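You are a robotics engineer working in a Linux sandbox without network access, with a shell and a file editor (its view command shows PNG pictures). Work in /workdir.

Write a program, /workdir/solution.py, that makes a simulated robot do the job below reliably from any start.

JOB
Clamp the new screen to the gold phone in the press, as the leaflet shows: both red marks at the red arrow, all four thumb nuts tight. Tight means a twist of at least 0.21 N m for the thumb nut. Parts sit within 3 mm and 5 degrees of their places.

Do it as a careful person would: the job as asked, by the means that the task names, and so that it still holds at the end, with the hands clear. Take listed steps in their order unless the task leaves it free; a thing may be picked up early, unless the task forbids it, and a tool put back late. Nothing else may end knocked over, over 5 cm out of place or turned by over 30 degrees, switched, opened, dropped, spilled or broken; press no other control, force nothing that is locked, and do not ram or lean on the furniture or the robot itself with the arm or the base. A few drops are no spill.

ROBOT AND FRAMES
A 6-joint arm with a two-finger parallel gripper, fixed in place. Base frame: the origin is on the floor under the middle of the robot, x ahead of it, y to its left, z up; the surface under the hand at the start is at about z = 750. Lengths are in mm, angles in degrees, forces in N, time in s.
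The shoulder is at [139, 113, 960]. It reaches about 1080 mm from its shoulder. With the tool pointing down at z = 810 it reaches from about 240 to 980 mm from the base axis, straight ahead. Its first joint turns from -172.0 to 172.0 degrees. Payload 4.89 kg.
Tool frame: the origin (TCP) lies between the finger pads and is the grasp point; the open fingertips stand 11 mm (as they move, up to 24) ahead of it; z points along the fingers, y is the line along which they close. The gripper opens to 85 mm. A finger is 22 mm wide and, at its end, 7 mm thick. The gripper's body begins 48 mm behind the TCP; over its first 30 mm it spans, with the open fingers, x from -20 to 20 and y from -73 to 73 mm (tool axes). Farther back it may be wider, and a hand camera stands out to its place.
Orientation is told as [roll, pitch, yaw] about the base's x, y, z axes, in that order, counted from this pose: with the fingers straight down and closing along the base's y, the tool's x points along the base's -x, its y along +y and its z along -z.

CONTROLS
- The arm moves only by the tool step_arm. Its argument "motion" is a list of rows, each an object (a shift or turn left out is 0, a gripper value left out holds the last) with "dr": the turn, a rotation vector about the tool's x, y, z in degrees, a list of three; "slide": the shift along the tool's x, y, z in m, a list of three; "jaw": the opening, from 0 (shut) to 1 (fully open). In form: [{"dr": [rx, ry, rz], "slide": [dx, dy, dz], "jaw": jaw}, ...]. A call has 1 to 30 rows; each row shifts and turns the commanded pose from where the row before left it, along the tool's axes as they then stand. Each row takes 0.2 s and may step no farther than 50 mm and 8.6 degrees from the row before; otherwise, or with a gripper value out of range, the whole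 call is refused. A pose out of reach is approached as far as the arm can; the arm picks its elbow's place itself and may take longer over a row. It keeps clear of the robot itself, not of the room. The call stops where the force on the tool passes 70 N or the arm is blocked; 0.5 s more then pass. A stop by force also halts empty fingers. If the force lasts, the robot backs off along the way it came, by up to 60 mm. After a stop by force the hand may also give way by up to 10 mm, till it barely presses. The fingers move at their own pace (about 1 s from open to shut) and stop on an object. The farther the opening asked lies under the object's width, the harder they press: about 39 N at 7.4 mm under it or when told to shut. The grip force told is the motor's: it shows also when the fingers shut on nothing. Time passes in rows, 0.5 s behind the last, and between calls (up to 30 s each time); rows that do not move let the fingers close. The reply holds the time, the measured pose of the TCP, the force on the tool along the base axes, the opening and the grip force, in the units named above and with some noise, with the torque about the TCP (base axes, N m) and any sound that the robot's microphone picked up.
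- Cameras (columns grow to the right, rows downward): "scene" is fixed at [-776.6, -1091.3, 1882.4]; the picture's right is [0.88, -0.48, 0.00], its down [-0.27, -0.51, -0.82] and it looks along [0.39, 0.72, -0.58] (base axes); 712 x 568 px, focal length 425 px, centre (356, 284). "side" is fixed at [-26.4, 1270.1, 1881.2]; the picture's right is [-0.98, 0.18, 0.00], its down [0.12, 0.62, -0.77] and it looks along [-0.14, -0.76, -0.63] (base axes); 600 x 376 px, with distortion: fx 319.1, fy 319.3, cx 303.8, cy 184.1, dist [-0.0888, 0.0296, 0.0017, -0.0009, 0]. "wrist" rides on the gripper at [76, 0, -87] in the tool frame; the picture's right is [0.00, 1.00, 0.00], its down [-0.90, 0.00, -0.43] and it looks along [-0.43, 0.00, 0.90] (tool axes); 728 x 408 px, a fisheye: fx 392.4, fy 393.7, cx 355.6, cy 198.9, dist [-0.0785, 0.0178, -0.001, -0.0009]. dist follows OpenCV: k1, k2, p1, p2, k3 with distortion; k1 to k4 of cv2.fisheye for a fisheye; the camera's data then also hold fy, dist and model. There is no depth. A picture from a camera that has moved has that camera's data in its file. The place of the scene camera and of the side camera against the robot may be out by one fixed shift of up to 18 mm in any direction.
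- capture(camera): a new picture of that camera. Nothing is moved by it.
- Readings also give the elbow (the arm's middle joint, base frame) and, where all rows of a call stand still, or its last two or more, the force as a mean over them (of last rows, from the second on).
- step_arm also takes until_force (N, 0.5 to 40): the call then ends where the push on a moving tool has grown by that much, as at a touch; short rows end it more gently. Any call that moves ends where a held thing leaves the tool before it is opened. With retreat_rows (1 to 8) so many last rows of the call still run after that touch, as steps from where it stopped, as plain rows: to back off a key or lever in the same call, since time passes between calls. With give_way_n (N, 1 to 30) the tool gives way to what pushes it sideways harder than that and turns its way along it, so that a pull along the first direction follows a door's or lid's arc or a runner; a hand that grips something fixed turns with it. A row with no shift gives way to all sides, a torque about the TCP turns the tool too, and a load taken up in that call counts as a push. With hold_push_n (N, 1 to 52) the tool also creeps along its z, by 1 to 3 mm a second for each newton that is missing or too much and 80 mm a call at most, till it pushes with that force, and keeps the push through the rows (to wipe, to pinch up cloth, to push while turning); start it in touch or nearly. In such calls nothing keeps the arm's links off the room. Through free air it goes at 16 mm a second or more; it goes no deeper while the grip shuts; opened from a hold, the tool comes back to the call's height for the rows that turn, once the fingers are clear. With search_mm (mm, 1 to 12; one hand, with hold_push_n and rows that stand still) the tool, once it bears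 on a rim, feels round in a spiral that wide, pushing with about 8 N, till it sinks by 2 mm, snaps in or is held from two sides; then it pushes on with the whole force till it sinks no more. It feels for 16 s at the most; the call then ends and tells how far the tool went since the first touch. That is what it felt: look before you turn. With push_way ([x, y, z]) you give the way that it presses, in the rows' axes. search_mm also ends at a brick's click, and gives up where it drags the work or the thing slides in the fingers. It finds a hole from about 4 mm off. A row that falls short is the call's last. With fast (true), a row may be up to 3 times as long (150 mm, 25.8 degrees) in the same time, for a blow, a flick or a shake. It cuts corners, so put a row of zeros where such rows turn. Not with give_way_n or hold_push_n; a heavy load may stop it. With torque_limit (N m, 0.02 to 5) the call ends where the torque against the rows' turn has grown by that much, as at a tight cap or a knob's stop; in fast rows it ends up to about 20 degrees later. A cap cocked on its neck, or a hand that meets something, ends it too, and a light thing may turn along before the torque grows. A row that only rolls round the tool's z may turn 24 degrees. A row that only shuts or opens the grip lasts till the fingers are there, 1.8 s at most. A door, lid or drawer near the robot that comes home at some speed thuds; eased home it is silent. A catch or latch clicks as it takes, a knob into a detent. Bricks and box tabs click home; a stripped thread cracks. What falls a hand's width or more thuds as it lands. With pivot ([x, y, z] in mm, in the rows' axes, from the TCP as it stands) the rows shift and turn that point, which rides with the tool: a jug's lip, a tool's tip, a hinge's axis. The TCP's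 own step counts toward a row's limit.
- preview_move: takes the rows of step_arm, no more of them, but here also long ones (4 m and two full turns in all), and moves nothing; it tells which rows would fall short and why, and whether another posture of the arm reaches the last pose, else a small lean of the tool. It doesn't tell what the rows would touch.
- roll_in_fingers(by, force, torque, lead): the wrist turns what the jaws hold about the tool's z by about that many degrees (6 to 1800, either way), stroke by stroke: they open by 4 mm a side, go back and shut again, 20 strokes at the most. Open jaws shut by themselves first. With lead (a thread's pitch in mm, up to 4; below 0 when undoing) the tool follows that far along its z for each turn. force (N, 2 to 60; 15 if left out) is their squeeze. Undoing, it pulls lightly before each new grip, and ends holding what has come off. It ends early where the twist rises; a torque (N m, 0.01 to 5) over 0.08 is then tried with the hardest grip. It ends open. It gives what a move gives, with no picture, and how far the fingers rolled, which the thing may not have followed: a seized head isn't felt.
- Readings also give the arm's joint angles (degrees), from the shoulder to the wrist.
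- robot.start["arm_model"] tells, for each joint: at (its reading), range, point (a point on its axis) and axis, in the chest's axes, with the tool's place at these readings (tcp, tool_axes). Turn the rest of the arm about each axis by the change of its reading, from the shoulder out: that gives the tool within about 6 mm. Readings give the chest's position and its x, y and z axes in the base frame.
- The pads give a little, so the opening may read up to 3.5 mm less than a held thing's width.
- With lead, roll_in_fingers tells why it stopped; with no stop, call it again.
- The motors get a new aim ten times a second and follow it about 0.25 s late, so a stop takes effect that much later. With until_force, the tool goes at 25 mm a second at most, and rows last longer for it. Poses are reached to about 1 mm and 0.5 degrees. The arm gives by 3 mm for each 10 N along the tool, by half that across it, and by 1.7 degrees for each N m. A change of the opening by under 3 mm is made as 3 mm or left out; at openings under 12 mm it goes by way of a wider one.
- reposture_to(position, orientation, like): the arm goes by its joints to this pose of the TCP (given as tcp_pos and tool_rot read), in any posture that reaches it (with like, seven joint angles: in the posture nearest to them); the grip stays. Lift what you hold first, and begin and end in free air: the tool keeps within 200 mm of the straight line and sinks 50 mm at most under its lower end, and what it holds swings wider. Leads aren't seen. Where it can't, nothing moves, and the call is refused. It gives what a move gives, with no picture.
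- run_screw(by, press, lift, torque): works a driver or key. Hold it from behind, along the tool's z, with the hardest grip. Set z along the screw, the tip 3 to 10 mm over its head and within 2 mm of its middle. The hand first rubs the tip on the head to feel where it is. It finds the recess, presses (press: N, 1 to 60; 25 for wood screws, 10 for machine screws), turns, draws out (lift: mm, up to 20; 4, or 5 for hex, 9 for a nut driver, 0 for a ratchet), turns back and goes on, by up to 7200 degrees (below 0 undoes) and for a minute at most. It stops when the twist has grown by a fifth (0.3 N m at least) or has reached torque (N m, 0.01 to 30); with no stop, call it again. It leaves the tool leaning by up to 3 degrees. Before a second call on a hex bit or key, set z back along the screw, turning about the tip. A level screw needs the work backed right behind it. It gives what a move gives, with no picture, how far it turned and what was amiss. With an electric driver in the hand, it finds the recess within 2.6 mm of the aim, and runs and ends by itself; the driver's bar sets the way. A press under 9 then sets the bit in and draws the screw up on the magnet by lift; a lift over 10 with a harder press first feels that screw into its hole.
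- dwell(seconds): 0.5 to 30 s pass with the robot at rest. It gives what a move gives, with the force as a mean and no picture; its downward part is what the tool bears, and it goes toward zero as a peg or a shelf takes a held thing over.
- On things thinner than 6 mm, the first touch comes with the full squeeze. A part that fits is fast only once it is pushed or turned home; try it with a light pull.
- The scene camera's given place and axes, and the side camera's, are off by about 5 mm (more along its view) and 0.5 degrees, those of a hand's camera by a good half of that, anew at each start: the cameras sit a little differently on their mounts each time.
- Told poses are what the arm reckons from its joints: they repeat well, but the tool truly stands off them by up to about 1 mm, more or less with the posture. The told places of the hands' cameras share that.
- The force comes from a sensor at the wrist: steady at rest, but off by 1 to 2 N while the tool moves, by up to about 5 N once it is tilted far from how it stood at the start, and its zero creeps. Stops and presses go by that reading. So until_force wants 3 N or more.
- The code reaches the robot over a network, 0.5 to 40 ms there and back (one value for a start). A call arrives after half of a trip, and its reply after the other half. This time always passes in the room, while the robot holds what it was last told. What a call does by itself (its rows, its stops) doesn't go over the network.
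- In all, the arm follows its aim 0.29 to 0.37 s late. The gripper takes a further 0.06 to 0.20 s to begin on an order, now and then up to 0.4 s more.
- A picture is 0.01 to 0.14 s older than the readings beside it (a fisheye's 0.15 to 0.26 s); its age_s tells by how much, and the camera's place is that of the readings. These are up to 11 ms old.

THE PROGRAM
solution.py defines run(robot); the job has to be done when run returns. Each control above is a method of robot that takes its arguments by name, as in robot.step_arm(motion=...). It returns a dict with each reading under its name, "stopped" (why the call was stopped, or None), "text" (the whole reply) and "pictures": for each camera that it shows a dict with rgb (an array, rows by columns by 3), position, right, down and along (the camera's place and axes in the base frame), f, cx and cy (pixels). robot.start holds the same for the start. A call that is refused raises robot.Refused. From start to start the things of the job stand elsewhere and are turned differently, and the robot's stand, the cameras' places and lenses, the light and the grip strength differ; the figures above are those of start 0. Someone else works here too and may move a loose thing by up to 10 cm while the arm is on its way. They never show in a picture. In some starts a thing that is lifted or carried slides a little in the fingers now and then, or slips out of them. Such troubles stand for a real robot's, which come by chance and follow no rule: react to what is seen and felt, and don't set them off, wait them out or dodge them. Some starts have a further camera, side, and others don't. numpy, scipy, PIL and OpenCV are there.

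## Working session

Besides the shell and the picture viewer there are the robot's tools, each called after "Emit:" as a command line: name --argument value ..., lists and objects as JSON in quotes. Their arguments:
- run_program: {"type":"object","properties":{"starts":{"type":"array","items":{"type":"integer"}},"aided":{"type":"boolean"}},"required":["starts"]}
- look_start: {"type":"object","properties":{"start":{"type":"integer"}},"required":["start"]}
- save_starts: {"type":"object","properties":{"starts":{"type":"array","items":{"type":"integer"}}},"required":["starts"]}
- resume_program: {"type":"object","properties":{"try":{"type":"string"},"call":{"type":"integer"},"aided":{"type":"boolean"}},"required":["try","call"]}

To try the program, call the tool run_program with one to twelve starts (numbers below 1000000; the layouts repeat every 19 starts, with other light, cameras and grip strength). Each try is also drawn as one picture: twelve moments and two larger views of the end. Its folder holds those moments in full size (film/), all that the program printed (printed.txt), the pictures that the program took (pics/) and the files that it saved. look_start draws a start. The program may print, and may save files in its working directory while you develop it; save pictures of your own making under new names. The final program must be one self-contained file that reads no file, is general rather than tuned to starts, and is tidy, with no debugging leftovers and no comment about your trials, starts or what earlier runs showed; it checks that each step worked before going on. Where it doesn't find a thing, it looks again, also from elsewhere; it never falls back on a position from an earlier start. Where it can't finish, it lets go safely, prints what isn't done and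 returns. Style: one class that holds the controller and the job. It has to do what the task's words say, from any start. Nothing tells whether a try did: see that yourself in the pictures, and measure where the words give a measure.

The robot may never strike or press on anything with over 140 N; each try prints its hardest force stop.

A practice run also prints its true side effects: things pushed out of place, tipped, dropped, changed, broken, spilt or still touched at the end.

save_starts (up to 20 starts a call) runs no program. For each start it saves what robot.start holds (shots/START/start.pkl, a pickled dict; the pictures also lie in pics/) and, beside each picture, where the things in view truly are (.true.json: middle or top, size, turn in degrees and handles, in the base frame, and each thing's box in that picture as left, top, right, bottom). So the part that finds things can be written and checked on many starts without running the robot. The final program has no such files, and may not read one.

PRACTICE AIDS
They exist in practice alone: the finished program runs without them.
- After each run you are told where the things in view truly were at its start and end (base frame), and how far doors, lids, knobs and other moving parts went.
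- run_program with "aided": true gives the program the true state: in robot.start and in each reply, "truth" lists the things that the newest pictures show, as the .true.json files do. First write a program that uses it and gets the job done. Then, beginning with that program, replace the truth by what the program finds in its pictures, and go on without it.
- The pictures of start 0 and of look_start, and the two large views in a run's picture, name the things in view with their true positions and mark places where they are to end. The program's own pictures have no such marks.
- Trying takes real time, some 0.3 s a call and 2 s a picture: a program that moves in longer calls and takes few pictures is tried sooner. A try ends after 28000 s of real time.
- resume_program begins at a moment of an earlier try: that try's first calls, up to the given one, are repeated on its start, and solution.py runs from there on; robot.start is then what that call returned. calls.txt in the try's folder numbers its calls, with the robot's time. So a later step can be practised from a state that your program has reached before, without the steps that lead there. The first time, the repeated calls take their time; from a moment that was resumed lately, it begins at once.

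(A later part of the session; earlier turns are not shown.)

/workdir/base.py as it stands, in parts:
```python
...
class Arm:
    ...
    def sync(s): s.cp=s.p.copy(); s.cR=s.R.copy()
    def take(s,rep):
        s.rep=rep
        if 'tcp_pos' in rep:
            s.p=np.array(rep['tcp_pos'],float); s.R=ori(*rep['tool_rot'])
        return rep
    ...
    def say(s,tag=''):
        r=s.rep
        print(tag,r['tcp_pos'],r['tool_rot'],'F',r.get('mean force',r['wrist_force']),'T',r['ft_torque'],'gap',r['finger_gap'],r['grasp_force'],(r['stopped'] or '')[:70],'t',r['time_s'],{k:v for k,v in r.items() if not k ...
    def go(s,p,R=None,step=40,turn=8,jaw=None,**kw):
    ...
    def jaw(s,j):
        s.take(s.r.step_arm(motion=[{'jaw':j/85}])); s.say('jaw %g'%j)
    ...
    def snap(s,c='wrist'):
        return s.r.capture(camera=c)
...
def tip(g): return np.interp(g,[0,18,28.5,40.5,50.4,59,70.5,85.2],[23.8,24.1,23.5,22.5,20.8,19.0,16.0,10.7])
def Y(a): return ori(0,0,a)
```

View /workdir/v/a.png

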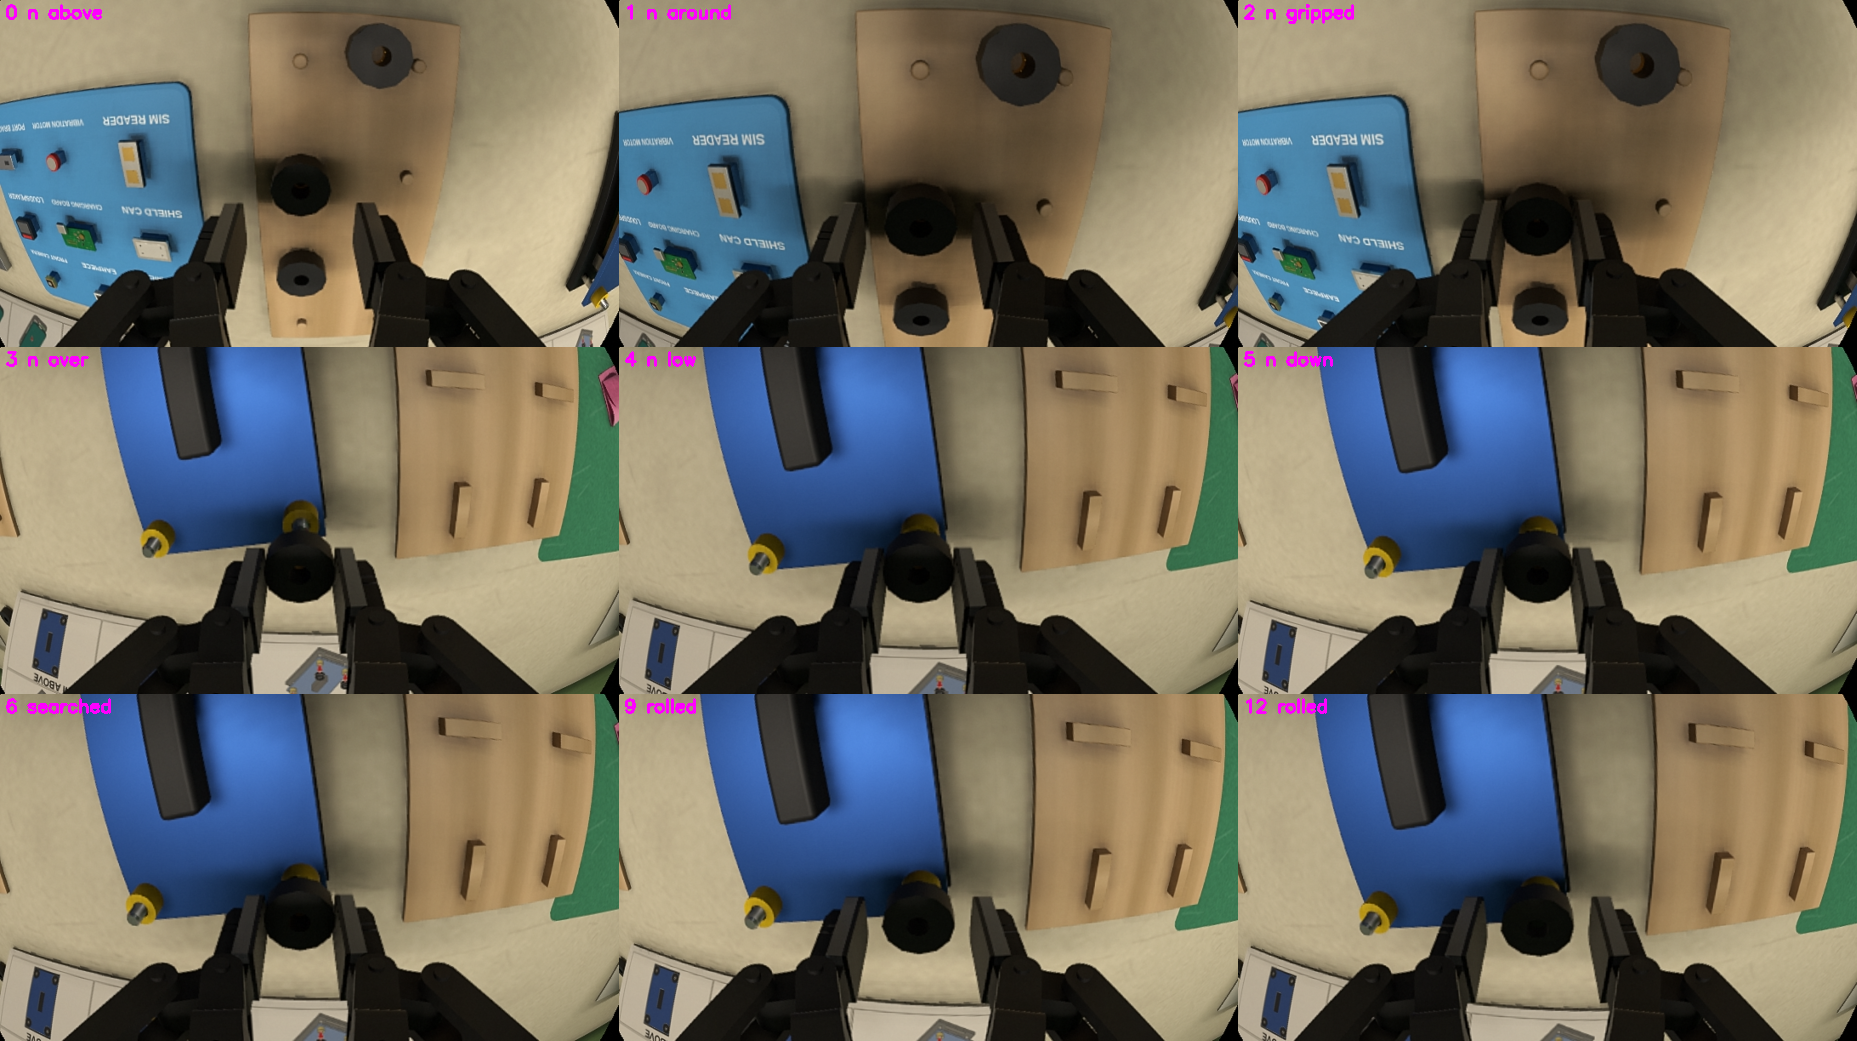

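```bash
cd /workdir; diff <(sed -n 195,227p runs/008_start0/calls.txt) <(sed -n 195,227p runs/009_start0/calls.txt) | head -40; ls runs/009_start0/film
```

```text
1,33c1,33
< 195 184.8 s dwell
< 196 184.8 s capture
< 197 193.3 s step_arm
< 198 194.3 s dwell
< 199 194.3 s capture
< 200 195.6 s step_arm
< 201 196.6 s step_arm
< 202 197.6 s dwell
< 203 197.6 s capture
< 204 198.7 s step_arm
< 205 201.2 s step_arm
< 206 202.2 s step_arm
< 207 203.2 s dwell
< 208 203.2 s capture
< 209 205.1 s step_arm
< 210 206.1 s dwell
< 211 206.1 s capture
< 212 207.6 s step_arm
< 213 208.6 s dwell
< 214 208.6 s capture
< 215 209.6 s step_arm
< 216 211.9 s step_arm
< 217 212.9 s dwell
< 218 212.9 s capture
< 219 213.8 s step_arm
< 220 214.8 s dwell
< 221 214.8 s capture
< 222 217.6 s step_arm
< 223 218.6 s dwell
< 224 218.6 s capture
< 225 219.9 s step_arm
< 226 220.9 s step_arm
< 227 221.9 s dwell
---
> 195 184.9 s dwell
> 196 184.9 s capture
> 197 192.1 s step_arm
> 198 193.1 s dwell
> 199 193.1 s capture
00_104s.png
01_118s.png
02_135s.png
03_152s.png
04_171s.png
05_192s.png
06_204s.png
07_227s.png
08_276s.png
09_340s.png
10_406s.png
11_440s.png
```

View /workdir/runs/009_start0/film.png

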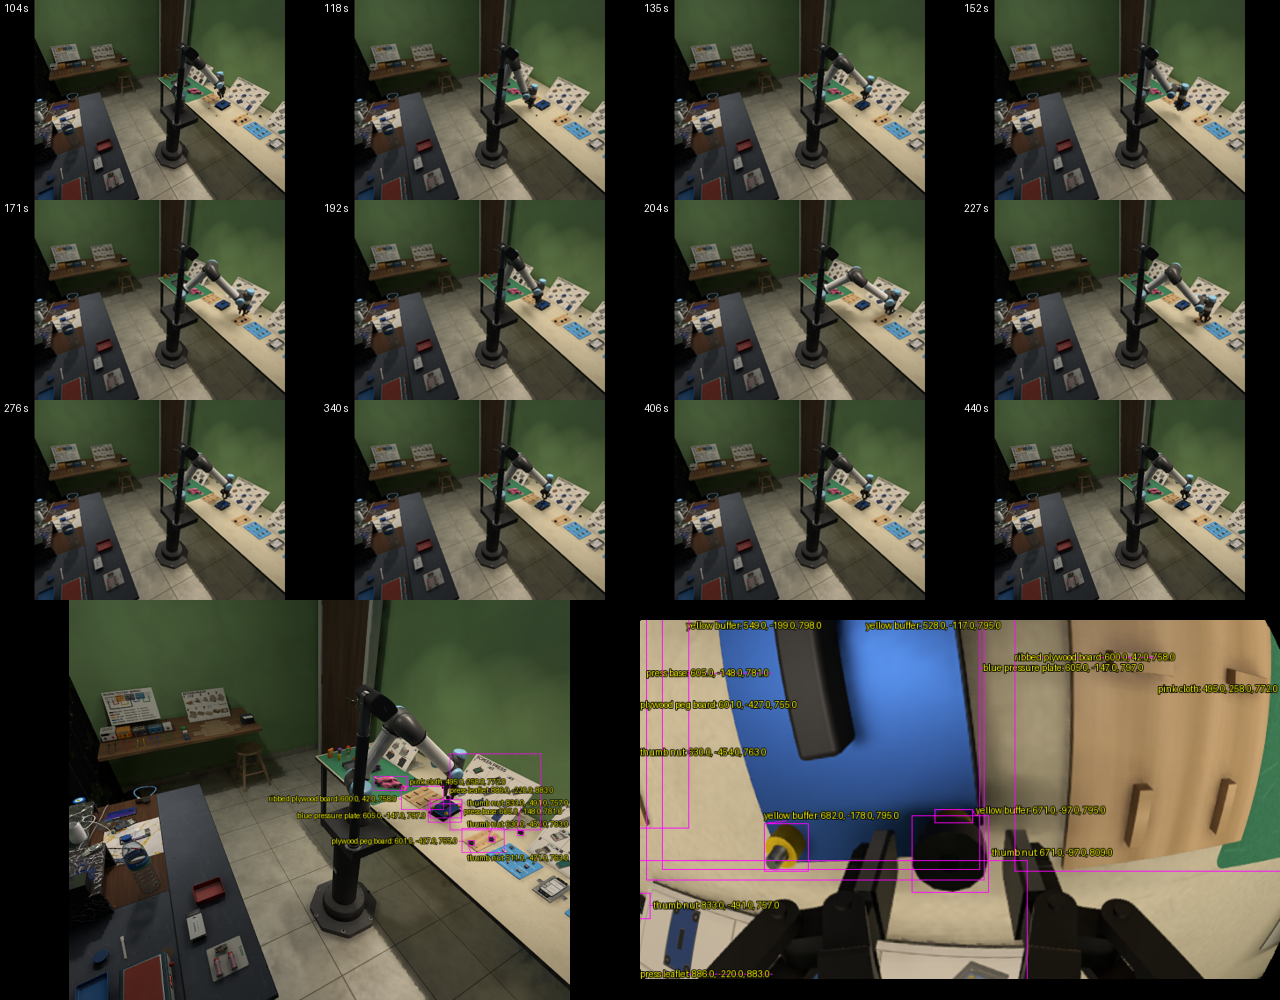

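```bash
cd /workdir; cat > ex9.py <<'E'
PR=np.array([605.3,-148.7]); PA=7.77
def stud(i,j):
    c,s=np.cos(np.radians(PA)),np.sin(np.radians(PA)); return PR+np.array([[c,-s],[s,c]])@[72*i,41*j]
def run(robot):
    a=Arm(robot); a.take(robot.dwell(seconds=.5)); a.sync()
    def tr():
        r=a.snap()
        print('     ',[(t['name'][:6],t['centre'],t['yaw'],t['tilt']) for t in r['truth'] if ('nut' in t['name'] and t['centre'][2]>790) or 'press base' in t['name'] or 'plate' in t['name']])
    for xy,z0,st,off in (((573.3,-454.5),756,(1,1),0),):
        z=z0+6+tip(28); S=stud(*st)+[0,0.5]
        a.go([*a.cp[:2],860],jaw=44); a.go([*xy,860],Y(0)); a.go([*xy,z+30]);  a.go([*xy,z],step=8,until_force=5)
        a.jaw(22); a.go([*xy,860]); a.go([*S,860]); a.go([*S,811+3+6+tip(28)])
        a.go([*S,800+6+tip(28)],step=3,until_force=4); tr()
        a.take(robot.step_arm(motion=[{'slide':[0,0,0]}]*3,hold_push_n=6,search_mm=3)); a.sync(); a.say('search'); tr()
        t0=time.time()
        for k in range(3):
            a.take(robot.roll_in_fingers(by=1800,lead=1.25,torque=0.26)); a.sync(); a.say('roll'); tr(); print(time.time()-t0)
            if a.rep['fingers rolled']<1700: break
        print(a.rep['text'])
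        a.go([*S,a.p[2]],Y(0))
        a.jaw(0); a.take(robot.dwell(seconds=.5)); a.say('held'); tr()
        for k in range(8):
            a.take(robot.step_arm(motion=[{'dr':[0,0,2]}])); a.say('turn'); tr()
            if abs(a.rep['ft_torque'][2])>0.33: break
        a.take(robot.dwell(seconds=1)); a.say('held')
        a.jaw(42)
E
cat base.py ex9.py > solution.py
```

```text
(no output)
```

Emit:
resume_program --try "008_start0" --call 227 --aided true

```text
start 0: the program ran to its end; ended at 324 s after 37 calls; force stops 0; side effects: none; picture: runs/010_start0/film.png
truly, at the start (base frame, mm): press base middle [605.0, -148.0, 781.0], turned -82.0 degrees; gold phone body middle [557.0, -7.0, 770.0], turned -85.0 degrees; new screen middle [549.0, 83.0, 767.0], turned -85.0 degrees; orange foam pad middle [677.0, 48.0, 770.0], turned 5.0 degrees; blue pressure plate middle [595.0, -302.0, 764.0], turned -90.0 degrees; yellow buffer middle [615.0, -394.0, 762.0], turned -26.0 degrees; yellow buffer middle [427.0, -110.0, 756.0], turned 132.0 degrees; yellow buffer middle [408.0, -249.0, 756.0], turned 0.0 degrees; thumb nut middle [511.0, -421.0, 763.0], turned 89.0 degrees; thumb nut middle [573.0, -454.0, 763.0], turned -90.0 degrees; thumb nut middle [630.0, -454.0, 763.0], turned -90.0 degrees; thumb nut middle [833.0, -491.0, 757.0], turned -172.0 degrees; ribbed plywood board middle [600.0, 42.0, 758.0], turned -85.0 degrees; plywood peg board middle [601.0, -427.0, 755.0], turned -90.0 degrees
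truly, at the end (base frame, mm): press base middle [605.0, -147.0, 781.0], turned -82.0 degrees; blue pressure plate middle [605.0, -147.0, 797.0], turned -82.0 degrees; yellow buffer middle [549.0, -199.0, 798.0], turned -91.0 degrees; yellow buffer middle [528.0, -117.0, 795.0], turned -24.0 degrees; yellow buffer middle [671.0, -97.0, 795.0], turned 130.0 degrees; yellow buffer middle [682.0, -178.0, 795.0], turned 1.0 degrees; thumb nut middle [511.0, -421.0, 763.0], turned 89.0 degrees; thumb nut middle [670.0, -96.0, 813.0], turned -97.0 degrees; thumb nut middle [630.0, -454.0, 763.0], turned -90.0 degrees; thumb nut middle [833.0, -491.0, 757.0], turned -172.0 degrees; ribbed plywood board middle [600.0, 42.0, 758.0], turned -85.0 degrees; press leaflet middle [886.0, -220.0, 883.0], turned -92.0 degrees; plywood peg board middle [601.0, -427.0, 755.0], turned -90.0 degrees; pink cloth middle [495.0, 258.0, 772.0], its own corners [[453.0, 358.0, 751.0], [455.0, 272.0, 751.0], [557.0, 158.0, 751.0], [561.0, 288.0, 751.0]], 24% lying open
 [-0.1, 0.3, 0.2] F [-0.33, 0.67, 0.2] T [0.15, -0.06, 0.0] gap 27.6 38.7  t 314.7 
      [('press ', [605.0, -147.0, 781.0], -82.0, 0), ('blue p', [605.0, -147.0, 797.0], -82.0, 0), ('thumb ', [670.0, -96.0, 813.0], -81.0, 0)]
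turn [670.7, -97.3, 836.3] [-0.1, 0.3, -1.8] F [-0.4, 0.2, 0.3] T [0.02, -0.07, 0.02] gap 27.6 38.6  t 315.5 
      [('press ', [605.0, -147.0, 781.0], -82.0, 0), ('blue p', [605.0, -147.0, 797.0], -82.0, 0), ('thumb ', [670.0, -96.0, 813.0], -83.0, 0)]
turn [670.7, -97.3, 836.3] [-0.1, 0.3, -3.8] F [-0.2, -0.8, -0.3] T [0.11, -0.04, 0.03] gap 27.6 38.7  t 316.4 
      [('press ', [605.0, -147.0, 781.0], -82.0, 0), ('blue p', [605.0, -147.0, 797.0], -82.0, 0), ('thumb ', [670.0, -96.0, 813.0], -85.0, 0)]
turn [670.7, -97.4, 836.3] [-0.1, 0.3, -6.0] F [-0.5, -0.1, -0.1] T [0.0, -0.07, 0.02] gap 27.6 38.6  t 317.2 
      [('press ', [605.0, -147.0, 781.0], -82.0, 0), ('blue p', [605.0, -147.0, 797.0], -82.0, 0), ('thumb ', [670.0, -96.0, 813.0], -87.0, 0)]
turn [670.7, -97.4, 836.3] [-0.1, 0.3, -7.9] F [-0.4, -0.4, 0.4] T [0.03, -0.06, 0.03] gap 27.6 39.4  t 318.1 
      [('press ', [605.0, -147.0, 781.0], -82.0, 0), ('blue p', [605.0, -147.0, 797.0], -82.0, 0), ('thumb ', [670.0, -96.0, 813.0], -89.0, 0)]
turn [670.7, -97.4, 836.2] [-0.1, 0.3, -9.9] F [-0.1, -0.1, 0.0] T [0.0, -0.02, 0.02] gap 27.6 39.1  t 319.0 
      [('press ', [605.0, -147.0, 781.0], -82.0, 0), ('blue p', [605.0, -147.0, 797.0], -82.0, 0), ('thumb ', [670.0, -96.0, 813.0], -91.0, 0)]
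turn [670.7, -97.5, 836.2] [-0.1, 0.3, -12.0] F [-0.3, 0.0, 0.1] T [-0.03, -0.04, 0.03] gap 27.6 38.9  t 319.8 
      [('press ', [605.0, -147.0, 781.0], -82.0, 0), ('blue p', [605.0, -147.0, 797.0], -82.0, 0), ('thumb ', [670.0, -96.0, 813.0], -93.0, 0)]
turn [670.7, -97.5, 836.2] [-0.1, 0.3, -13.9] F [-0.5, -0.4, 0.1] T [0.05, -0.07, 0.03] gap 27.6 38.4  t 320.7 
      [('press ', [605.0, -147.0, 781.0], -82.0, 0), ('blue p', [605.0, -147.0, 797.0], -82.0, 0), ('thumb ', [670.0, -96.0, 813.0], -95.0, 0)]
turn [670.7, -97.5, 836.2] [-0.1, 0.3, -15.9] F [-0.8, -0.3, 0.3] T [0.02, -0.11, 0.02] gap 27.6 38.7  t 321.6 
      [('press ', [605.0, -147.0, 781.0], -82.0, 0), ('blue p', [605.0, -147.0, 797.0], -82.0, 0), ('thumb ', [670.0, -96.0, 813.0], -97.0, 0)]
held [670.7, -97.5, 836.2] [-0.1, 0.3, -15.9] F [-0.71, -0.62, 0.17] T [0.07, -0.1, 0.01] gap 27.6 38.9  t 323.1 
jaw 42 [670.7, -97.5, 836.2] [-0.1, 0.3, -15.9] F [-0.63, -0.4, 0.19] T [0.08, -0.12, -0.01] gap 42.3 0.1  t 324.3
```

```bash
cd /workdir; d=$(ls -d runs/* | tail -1); echo $d; grep -v -e "860. \]" $d/printed.txt | cut -c1-400
```

```text
runs/010_start0
go [ 573.3 -454.5  815.5] -> [572.9, -455.0, 816.3] [0.0, 0.2, -0.1] F [-0.5, 0.1, 0.1] T [-0.02, -0.09, 0.01] gap 43.5 0.0  t 224.5 
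go [ 573.3 -454.5  785.5] -> [573.5, -455.5, 786.5] [-0.1, 0.1, -0.1] F [0.3, -0.5, -0.1] T [0.09, 0.03, 0.01] gap 43.5 0.1  t 226.3 
jaw 22 [573.5, -455.5, 786.5] [-0.1, 0.1, -0.1] F [0.29, -0.47, -0.04] T [0.09, 0.02, 0.02] gap 27.9 22.3  t 228.4 
go [671.1 -97.8 843.5] -> [671.5, -97.6, 843.0] [-0.1, 0.1, -0.1] F [-0.4, -0.9, -0.3] T [0.14, -0.06, 0.01] gap 27.9 23.5  t 233.1 
go [671.1 -97.8 829.5] -> [671.4, -97.4, 839.4] [-0.1, 0.1, -0.1] F [-0.5, -0.4, 0.8] T [0.08, -0.12, 0.01] gap 27.9 22.9 stopped in row 3: the force on the tool changed by as much as was aske t 234.3 
      [('press ', [605.0, -147.0, 781.0], -82.0, 0), ('blue p', [605.0, -147.0, 797.0], -82.0, 0), ('thumb ', [670.0, -96.0, 816.0], -91.0, 0)]
search [671.6, -97.3, 839.3] [-0.2, 0.5, 0.4] F [-1.27, 0.15, 6.0] T [0.11, 0.03, 0.03] gap 27.9 23.3 stopped in row 3: it sank and bears again, or is held from two sides;  t 239.5 {'the tool went since the first touch': [0.2, 0.1, -0.1]}
      [('press ', [605.0, -147.0, 781.0], -82.0, 0), ('blue p', [605.0, -147.0, 797.0], -82.0, 0), ('thumb ', [670.0, -96.0, 816.0], -91.0, 0)]
roll [669.9, -97.5, 836.1] [-0.1, -0.3, -169.5] F [-0.2, -0.17, -0.16] T [0.03, 0.01, 0.0] gap 41.7 0.1  t 307.2 {'fingers rolled': 1070.0, 'strokes': 7}
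      [('press ', [605.0, -147.0, 781.0], -82.0, 0), ('blue p', [605.0, -147.0, 797.0], -82.0, 0), ('thumb ', [670.0, -96.0, 813.0], -81.0, 0)]
76.47281885147095
time_s: 307.2
tcp_pos: [669.9, -97.5, 836.1]
tool_rot: [-0.1, -0.3, -169.5]
wrist_force: [0.1, -0.2, -0.2]
mean force: [-0.2, -0.17, -0.16]
ft_torque: [0.03, 0.01, 0.0]
finger_gap: 41.7
grasp_force: 0.1
joint angles: [-21.6, 28.9, 0.0, 101.4, 129.9, 90.0, 147.9]
elbow: [254.0, -69.0, 1332.3]
chest position: [0.1, -0.0, 960.0]
chest axes: [[1.0, 0.0, 0.0], [0.0, 1.0, 0.0], [0.0, 0.0, 1.0]]
fingers rolled: 1070.0
strokes: 7
go [671.1 -97.8 836.1] -> [670.7, -97.7, 836.2] [-0.2, 0.2, 0.2] F [-0.3, -0.8, -0.1] T [0.12, -0.07, 0.0] gap 41.7 0.1  t 312.2 
jaw 0 [670.7, -97.3, 836.3] [-0.1, 0.3, 0.2] F [-0.41, -0.06, 0.1] T [0.2, -0.06, 0.0] gap 27.6 38.9  t 313.6 
held [670.7, -97.3, 836.3] [-0.1, 0.3, 0.2] F [-0.33, 0.67, 0.2] T [0.15, -0.06, 0.0] gap 27.6 38.7  t 314.7 
      [('press ', [605.0, -147.0, 781.0], -82.0, 0), ('blue p', [605.0, -147.0, 797.0], -82.0, 0), ('thumb ', [670.0, -96.0, 813.0], -81.0, 0)]
turn [670.7, -97.3, 836.3] [-0.1, 0.3, -1.8] F [-0.4, 0.2, 0.3] T [0.02, -0.07, 0.02] gap 27.6 38.6  t 315.5 
      [('press ', [605.0, -147.0, 781.0], -82.0, 0), ('blue p', [605.0, -147.0, 797.0], -82.0, 0), ('thumb ', [670.0, -96.0, 813.0], -83.0, 0)]
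turn [670.7, -97.3, 836.3] [-0.1, 0.3, -3.8] F [-0.2, -0.8, -0.3] T [0.11, -0.04, 0.03] gap 27.6 38.7  t 316.4 
      [('press ', [605.0, -147.0, 781.0], -82.0, 0), ('blue p', [605.0, -147.0, 797.0], -82.0, 0), ('thumb ', [670.0, -96.0, 813.0], -85.0, 0)]
turn [670.7, -97.4, 836.3] [-0.1, 0.3, -6.0] F [-0.5, -0.1, -0.1] T [0.0, -0.07, 0.02] gap 27.6 38.6  t 317.2 
      [('press ', [605.0, -147.0, 781.0], -82.0, 0), ('blue p', [605.0, -147.0, 797.0], -82.0, 0), ('thumb ', [670.0, -96.0, 813.0], -87.0, 0)]
turn [670.7, -97.4, 836.3] [-0.1, 0.3, -7.9] F [-0.4, -0.4, 0.4] T [0.03, -0.06, 0.03] gap 27.6 39.4  t 318.1 
      [('press ', [605.0, -147.0, 781.0], -82.0, 0), ('blue p', [605.0, -147.0, 797.0], -82.0, 0), ('thumb ', [670.0, -96.0, 813.0], -89.0, 0)]
turn [670.7, -97.4, 836.2] [-0.1, 0.3, -9.9] F [-0.1, -0.1, 0.0] T [0.0, -0.02, 0.02] gap 27.6 39.1  t 319.0 
      [('press ', [605.0, -147.0, 781.0], -82.0, 0), ('blue p', [605.0, -147.0, 797.0], -82.0, 0), ('thumb ', [670.0, -96.0, 813.0], -91.0, 0)]
turn [670.7, -97.5, 836.2] [-0.1, 0.3, -12.0] F [-0.3, 0.0, 0.1] T [-0.03, -0.04, 0.03] gap 27.6 38.9  t 319.8 
      [('press ', [605.0, -147.0, 781.0], -82.0, 0), ('blue p', [605.0, -147.0, 797.0], -82.0, 0), ('thumb ', [670.0, -96.0, 813.0], -93.0, 0)]
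turn [670.7, -97.5, 836.2] [-0.1, 0.3, -13.9] F [-0.5, -0.4, 0.1] T [0.05, -0.07, 0.03] gap 27.6 38.4  t 320.7 
      [('press ', [605.0, -147.0, 781.0], -82.0, 0), ('blue p', [605.0, -147.0, 797.0], -82.0, 0), ('thumb ', [670.0, -96.0, 813.0], -95.0, 0)]
turn [670.7, -97.5, 836.2] [-0.1, 0.3, -15.9] F [-0.8, -0.3, 0.3] T [0.02, -0.11, 0.02] gap 27.6 38.7  t 321.6 
      [('press ', [605.0, -147.0, 781.0], -82.0, 0), ('blue p', [605.0, -147.0, 797.0], -82.0, 0), ('thumb ', [670.0, -96.0, 813.0], -97.0, 0)]
held [670.7, -97.5, 836.2] [-0.1, 0.3, -15.9] F [-0.71, -0.62, 0.17] T [0.07, -0.1, 0.01] gap 27.6 38.9  t 323.1 
jaw 42 [670.7, -97.5, 836.2] [-0.1, 0.3, -15.9] F [-0.63, -0.4, 0.19] T [0.08, -0.12, -0.01] gap 42.3 0.1  t 324.3 
```

```bash
cd /workdir; cat > ex10.py <<'E'
PR=np.array([605.3,-148.7]); PA=7.77
def stud(i,j):
    c,s=np.cos(np.radians(PA)),np.sin(np.radians(PA)); return PR+np.array([[c,-s],[s,c]])@[72*i,41*j]
def run(robot):
    a=Arm(robot); a.take(robot.dwell(seconds=.5)); a.sync()
    def tr():
        print('     ',[(t['name'][:6],t['centre'],t['yaw'],t['tilt']) for t in a.rep['truth'] if ('nut' in t['name'] and t['centre'][2]>790) or 'press base' in t['name'] or 'plate' in t['name']])
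    xy,z0,st=(573.3,-454.5),756,(1,1)
    z=z0+6+tip(28); S=stud(*st)+[0,0.5]
    a.go([*a.cp[:2],860],jaw=44); a.go([*xy,860],Y(0)); a.go([*xy,z+30]);  a.go([*xy,z],step=8,until_force=5)
    a.jaw(22); a.go([*xy,860]); a.go([*S,860],Y(90)); a.go([*S,811+3+6+tip(28)]); a.snap()
    a.go([*S,800+6+tip(28)],step=3,until_force=4); tr()
    a.take(robot.step_arm(motion=[{'slide':[0,0,0]}]*3,hold_push_n=4,search_mm=3)); a.sync(); a.say('search'); tr()
    t0=time.time()
    def rolls(d): 
        n=int(np.ceil(abs(d)/24)); return [{'dr':[0,0,d/n]}]*n
    for k in range(20):
        a.take(robot.step_arm(motion=rolls(180),torque_limit=0.1)); a.say('stroke'); tr()
        if a.rep['stopped']: print(a.rep['stopped']); break
        a.take(robot.step_arm(motion=[{'jaw':36/85}]+rolls(-180)+[{'slide':[0,0,0.000625]},{'jaw':22/85}])); a.say('regrip'); print(time.time()-t0)
    a.jaw(0); a.take(robot.dwell(seconds=.5)); a.say('held'); tr()
    for k in range(40):
        a.take(robot.step_arm(motion=[{'dr':[0,0,4]}])); a.say('turn'); tr()
        if abs(a.rep['ft_torque'][2])>0.6: break
    a.take(robot.dwell(seconds=1)); a.say('held')
    a.jaw(42)
E
cat base.py ex10.py > solution.py
```

```text
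(no output)
```

Emit:
resume_program --try "008_start0" --call 227 --aided true

```text
start 0: the program ran to its end; ended at 368 s after 81 calls; force stops 0; side effects: none; picture: runs/011_start0/film.png
truly, at the start (base frame, mm): press base middle [605.0, -148.0, 781.0], turned -82.0 degrees; gold phone body middle [557.0, -7.0, 770.0], turned -85.0 degrees; new screen middle [549.0, 83.0, 767.0], turned -85.0 degrees; orange foam pad middle [677.0, 48.0, 770.0], turned 5.0 degrees; blue pressure plate middle [595.0, -302.0, 764.0], turned -90.0 degrees; yellow buffer middle [615.0, -394.0, 762.0], turned -26.0 degrees; yellow buffer middle [427.0, -110.0, 756.0], turned 132.0 degrees; yellow buffer middle [408.0, -249.0, 756.0], turned 0.0 degrees; thumb nut middle [511.0, -421.0, 763.0], turned 89.0 degrees; thumb nut middle [573.0, -454.0, 763.0], turned -90.0 degrees; thumb nut middle [630.0, -454.0, 763.0], turned -90.0 degrees; thumb nut middle [833.0, -491.0, 757.0], turned -172.0 degrees; ribbed plywood board middle [600.0, 42.0, 758.0], turned -85.0 degrees; plywood peg board middle [601.0, -427.0, 755.0], turned -90.0 degrees
truly, at the end (base frame, mm): press base middle [604.0, -152.0, 781.0], turned -83.0 degrees; blue pressure plate middle [605.0, -150.0, 802.0], turned -83.0 degrees; yellow buffer middle [671.0, -102.0, 794.0], turned 128.0 degrees; yellow buffer middle [680.0, -184.0, 799.0], turned -2.0 degrees; thumb nut middle [511.0, -421.0, 763.0], turned 89.0 degrees; thumb nut middle [670.0, -103.0, 808.0], turned 77.0 degrees; thumb nut middle [630.0, -454.0, 763.0], turned -90.0 degrees; thumb nut middle [833.0, -491.0, 757.0], turned -172.0 degrees; ribbed plywood board middle [600.0, 42.0, 758.0], turned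 -85.0 degrees; press leaflet middle [886.0, -220.0, 883.0], turned -92.0 degrees; plywood peg board middle [601.0, -427.0, 755.0], turned -90.0 degrees; pink cloth middle [495.0, 258.0, 772.0], its own corners [[453.0, 358.0, 751.0], [455.0, 272.0, 751.0], [557.0, 158.0, 751.0], [561.0, 288.0, 751.0]], 24% lying open
approached as far as the arm can': 'row 1 (row 1: joint 6 at its end (1 is at the shoulder); short by 1.0 mm and 4.0 degrees)'}
      [('press ', [605.0, -148.0, 781.0], -82.0, 0), ('blue p', [606.0, -146.0, 802.0], -82.0, 5), ('thumb ', [671.0, -98.0, 808.0], 77.0, 0)]
turn [670.6, -100.4, 831.3] [-0.6, 1.0, 162.6] F [7.8, 8.7, 0.5] T [-0.05, -0.14, -0.04] gap 27.9 37.7  t 361.5 {'out of reach, approached as far as the arm can': 'row 1 (row 1: joint 6 at its end (1 is at the shoulder); short by 1.0 mm and 4.0 degrees)'}
      [('press ', [605.0, -149.0, 781.0], -83.0, 0), ('blue p', [606.0, -148.0, 802.0], -83.0, 5), ('thumb ', [672.0, -99.0, 808.0], 78.0, 0)]
turn [670.4, -100.9, 831.4] [-0.7, 0.9, 162.2] F [8.3, 8.2, 0.6] T [-0.06, -0.17, 0.03] gap 27.9 38.3  t 362.4 {'out of reach, approached as far as the arm can': 'row 1 (row 1: joint 6 at its end (1 is at the shoulder); short by 1.0 mm and 4.0 degrees)'}
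      [('press ', [605.0, -149.0, 781.0], -83.0, 0), ('blue p', [606.0, -148.0, 802.0], -83.0, 5), ('thumb ', [671.0, -100.0, 808.0], 77.0, 0)]
turn [670.4, -101.0, 831.3] [-0.8, 0.9, 162.1] F [7.9, 9.6, 0.3] T [-0.09, -0.17, -0.02] gap 27.9 38.2  t 363.2 {'out of reach, approached as far as the arm can': 'row 1 (row 1: joint 6 at its end (1 is at the shoulder); short by 1.0 mm and 4.0 degrees)'}
      [('press ', [605.0, -150.0, 781.0], -83.0, 0), ('blue p', [606.0, -148.0, 802.0], -83.0, 5), ('thumb ', [671.0, -100.0, 808.0], 77.0, 0)]
turn [669.8, -102.6, 831.1] [-0.9, 0.8, 162.1] F [8.0, 8.0, 0.5] T [-0.06, -0.14, -0.02] gap 27.9 37.3  t 364.1 {'out of reach, approached as far as the arm can': 'row 1 (row 1: joint 6 at its end (1 is at the shoulder); short by 1.0 mm and 4.0 degrees)'}
      [('press ', [604.0, -151.0, 781.0], -83.0, 0), ('blue p', [605.0, -149.0, 802.0], -83.0, 5), ('thumb ', [671.0, -102.0, 808.0], 77.0, 0)]
turn [669.4, -103.1, 831.1] [-0.9, 0.8, 162.0] F [8.2, 8.9, 0.2] T [-0.06, -0.17, -0.03] gap 27.9 37.5  t 364.9 {'out of reach, approached as far as the arm can': 'row 1 (row 1: joint 6 at its end (1 is at the shoulder); short by 1.0 mm and 4.0 degrees)'}
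      [('press ', [604.0, -151.0, 781.0], -83.0, 0), ('blue p', [605.0, -150.0, 802.0], -83.0, 5), ('thumb ', [671.0, -102.0, 808.0], 77.0, 0)]
held [669.3, -103.4, 831.2] [-0.8, 0.9, 162.1] F [7.9, 8.62, 0.31] T [-0.12, -0.17, -0.02] gap 27.6 37.0  t 366.4 
jaw 42 [669.3, -103.3, 831.1] [-0.7, 0.9, 162.0] F [-0.44, 0.38, 0.23] T [-0.04, -0.06, 0.0] gap 41.7 0.0  t 368.5
```

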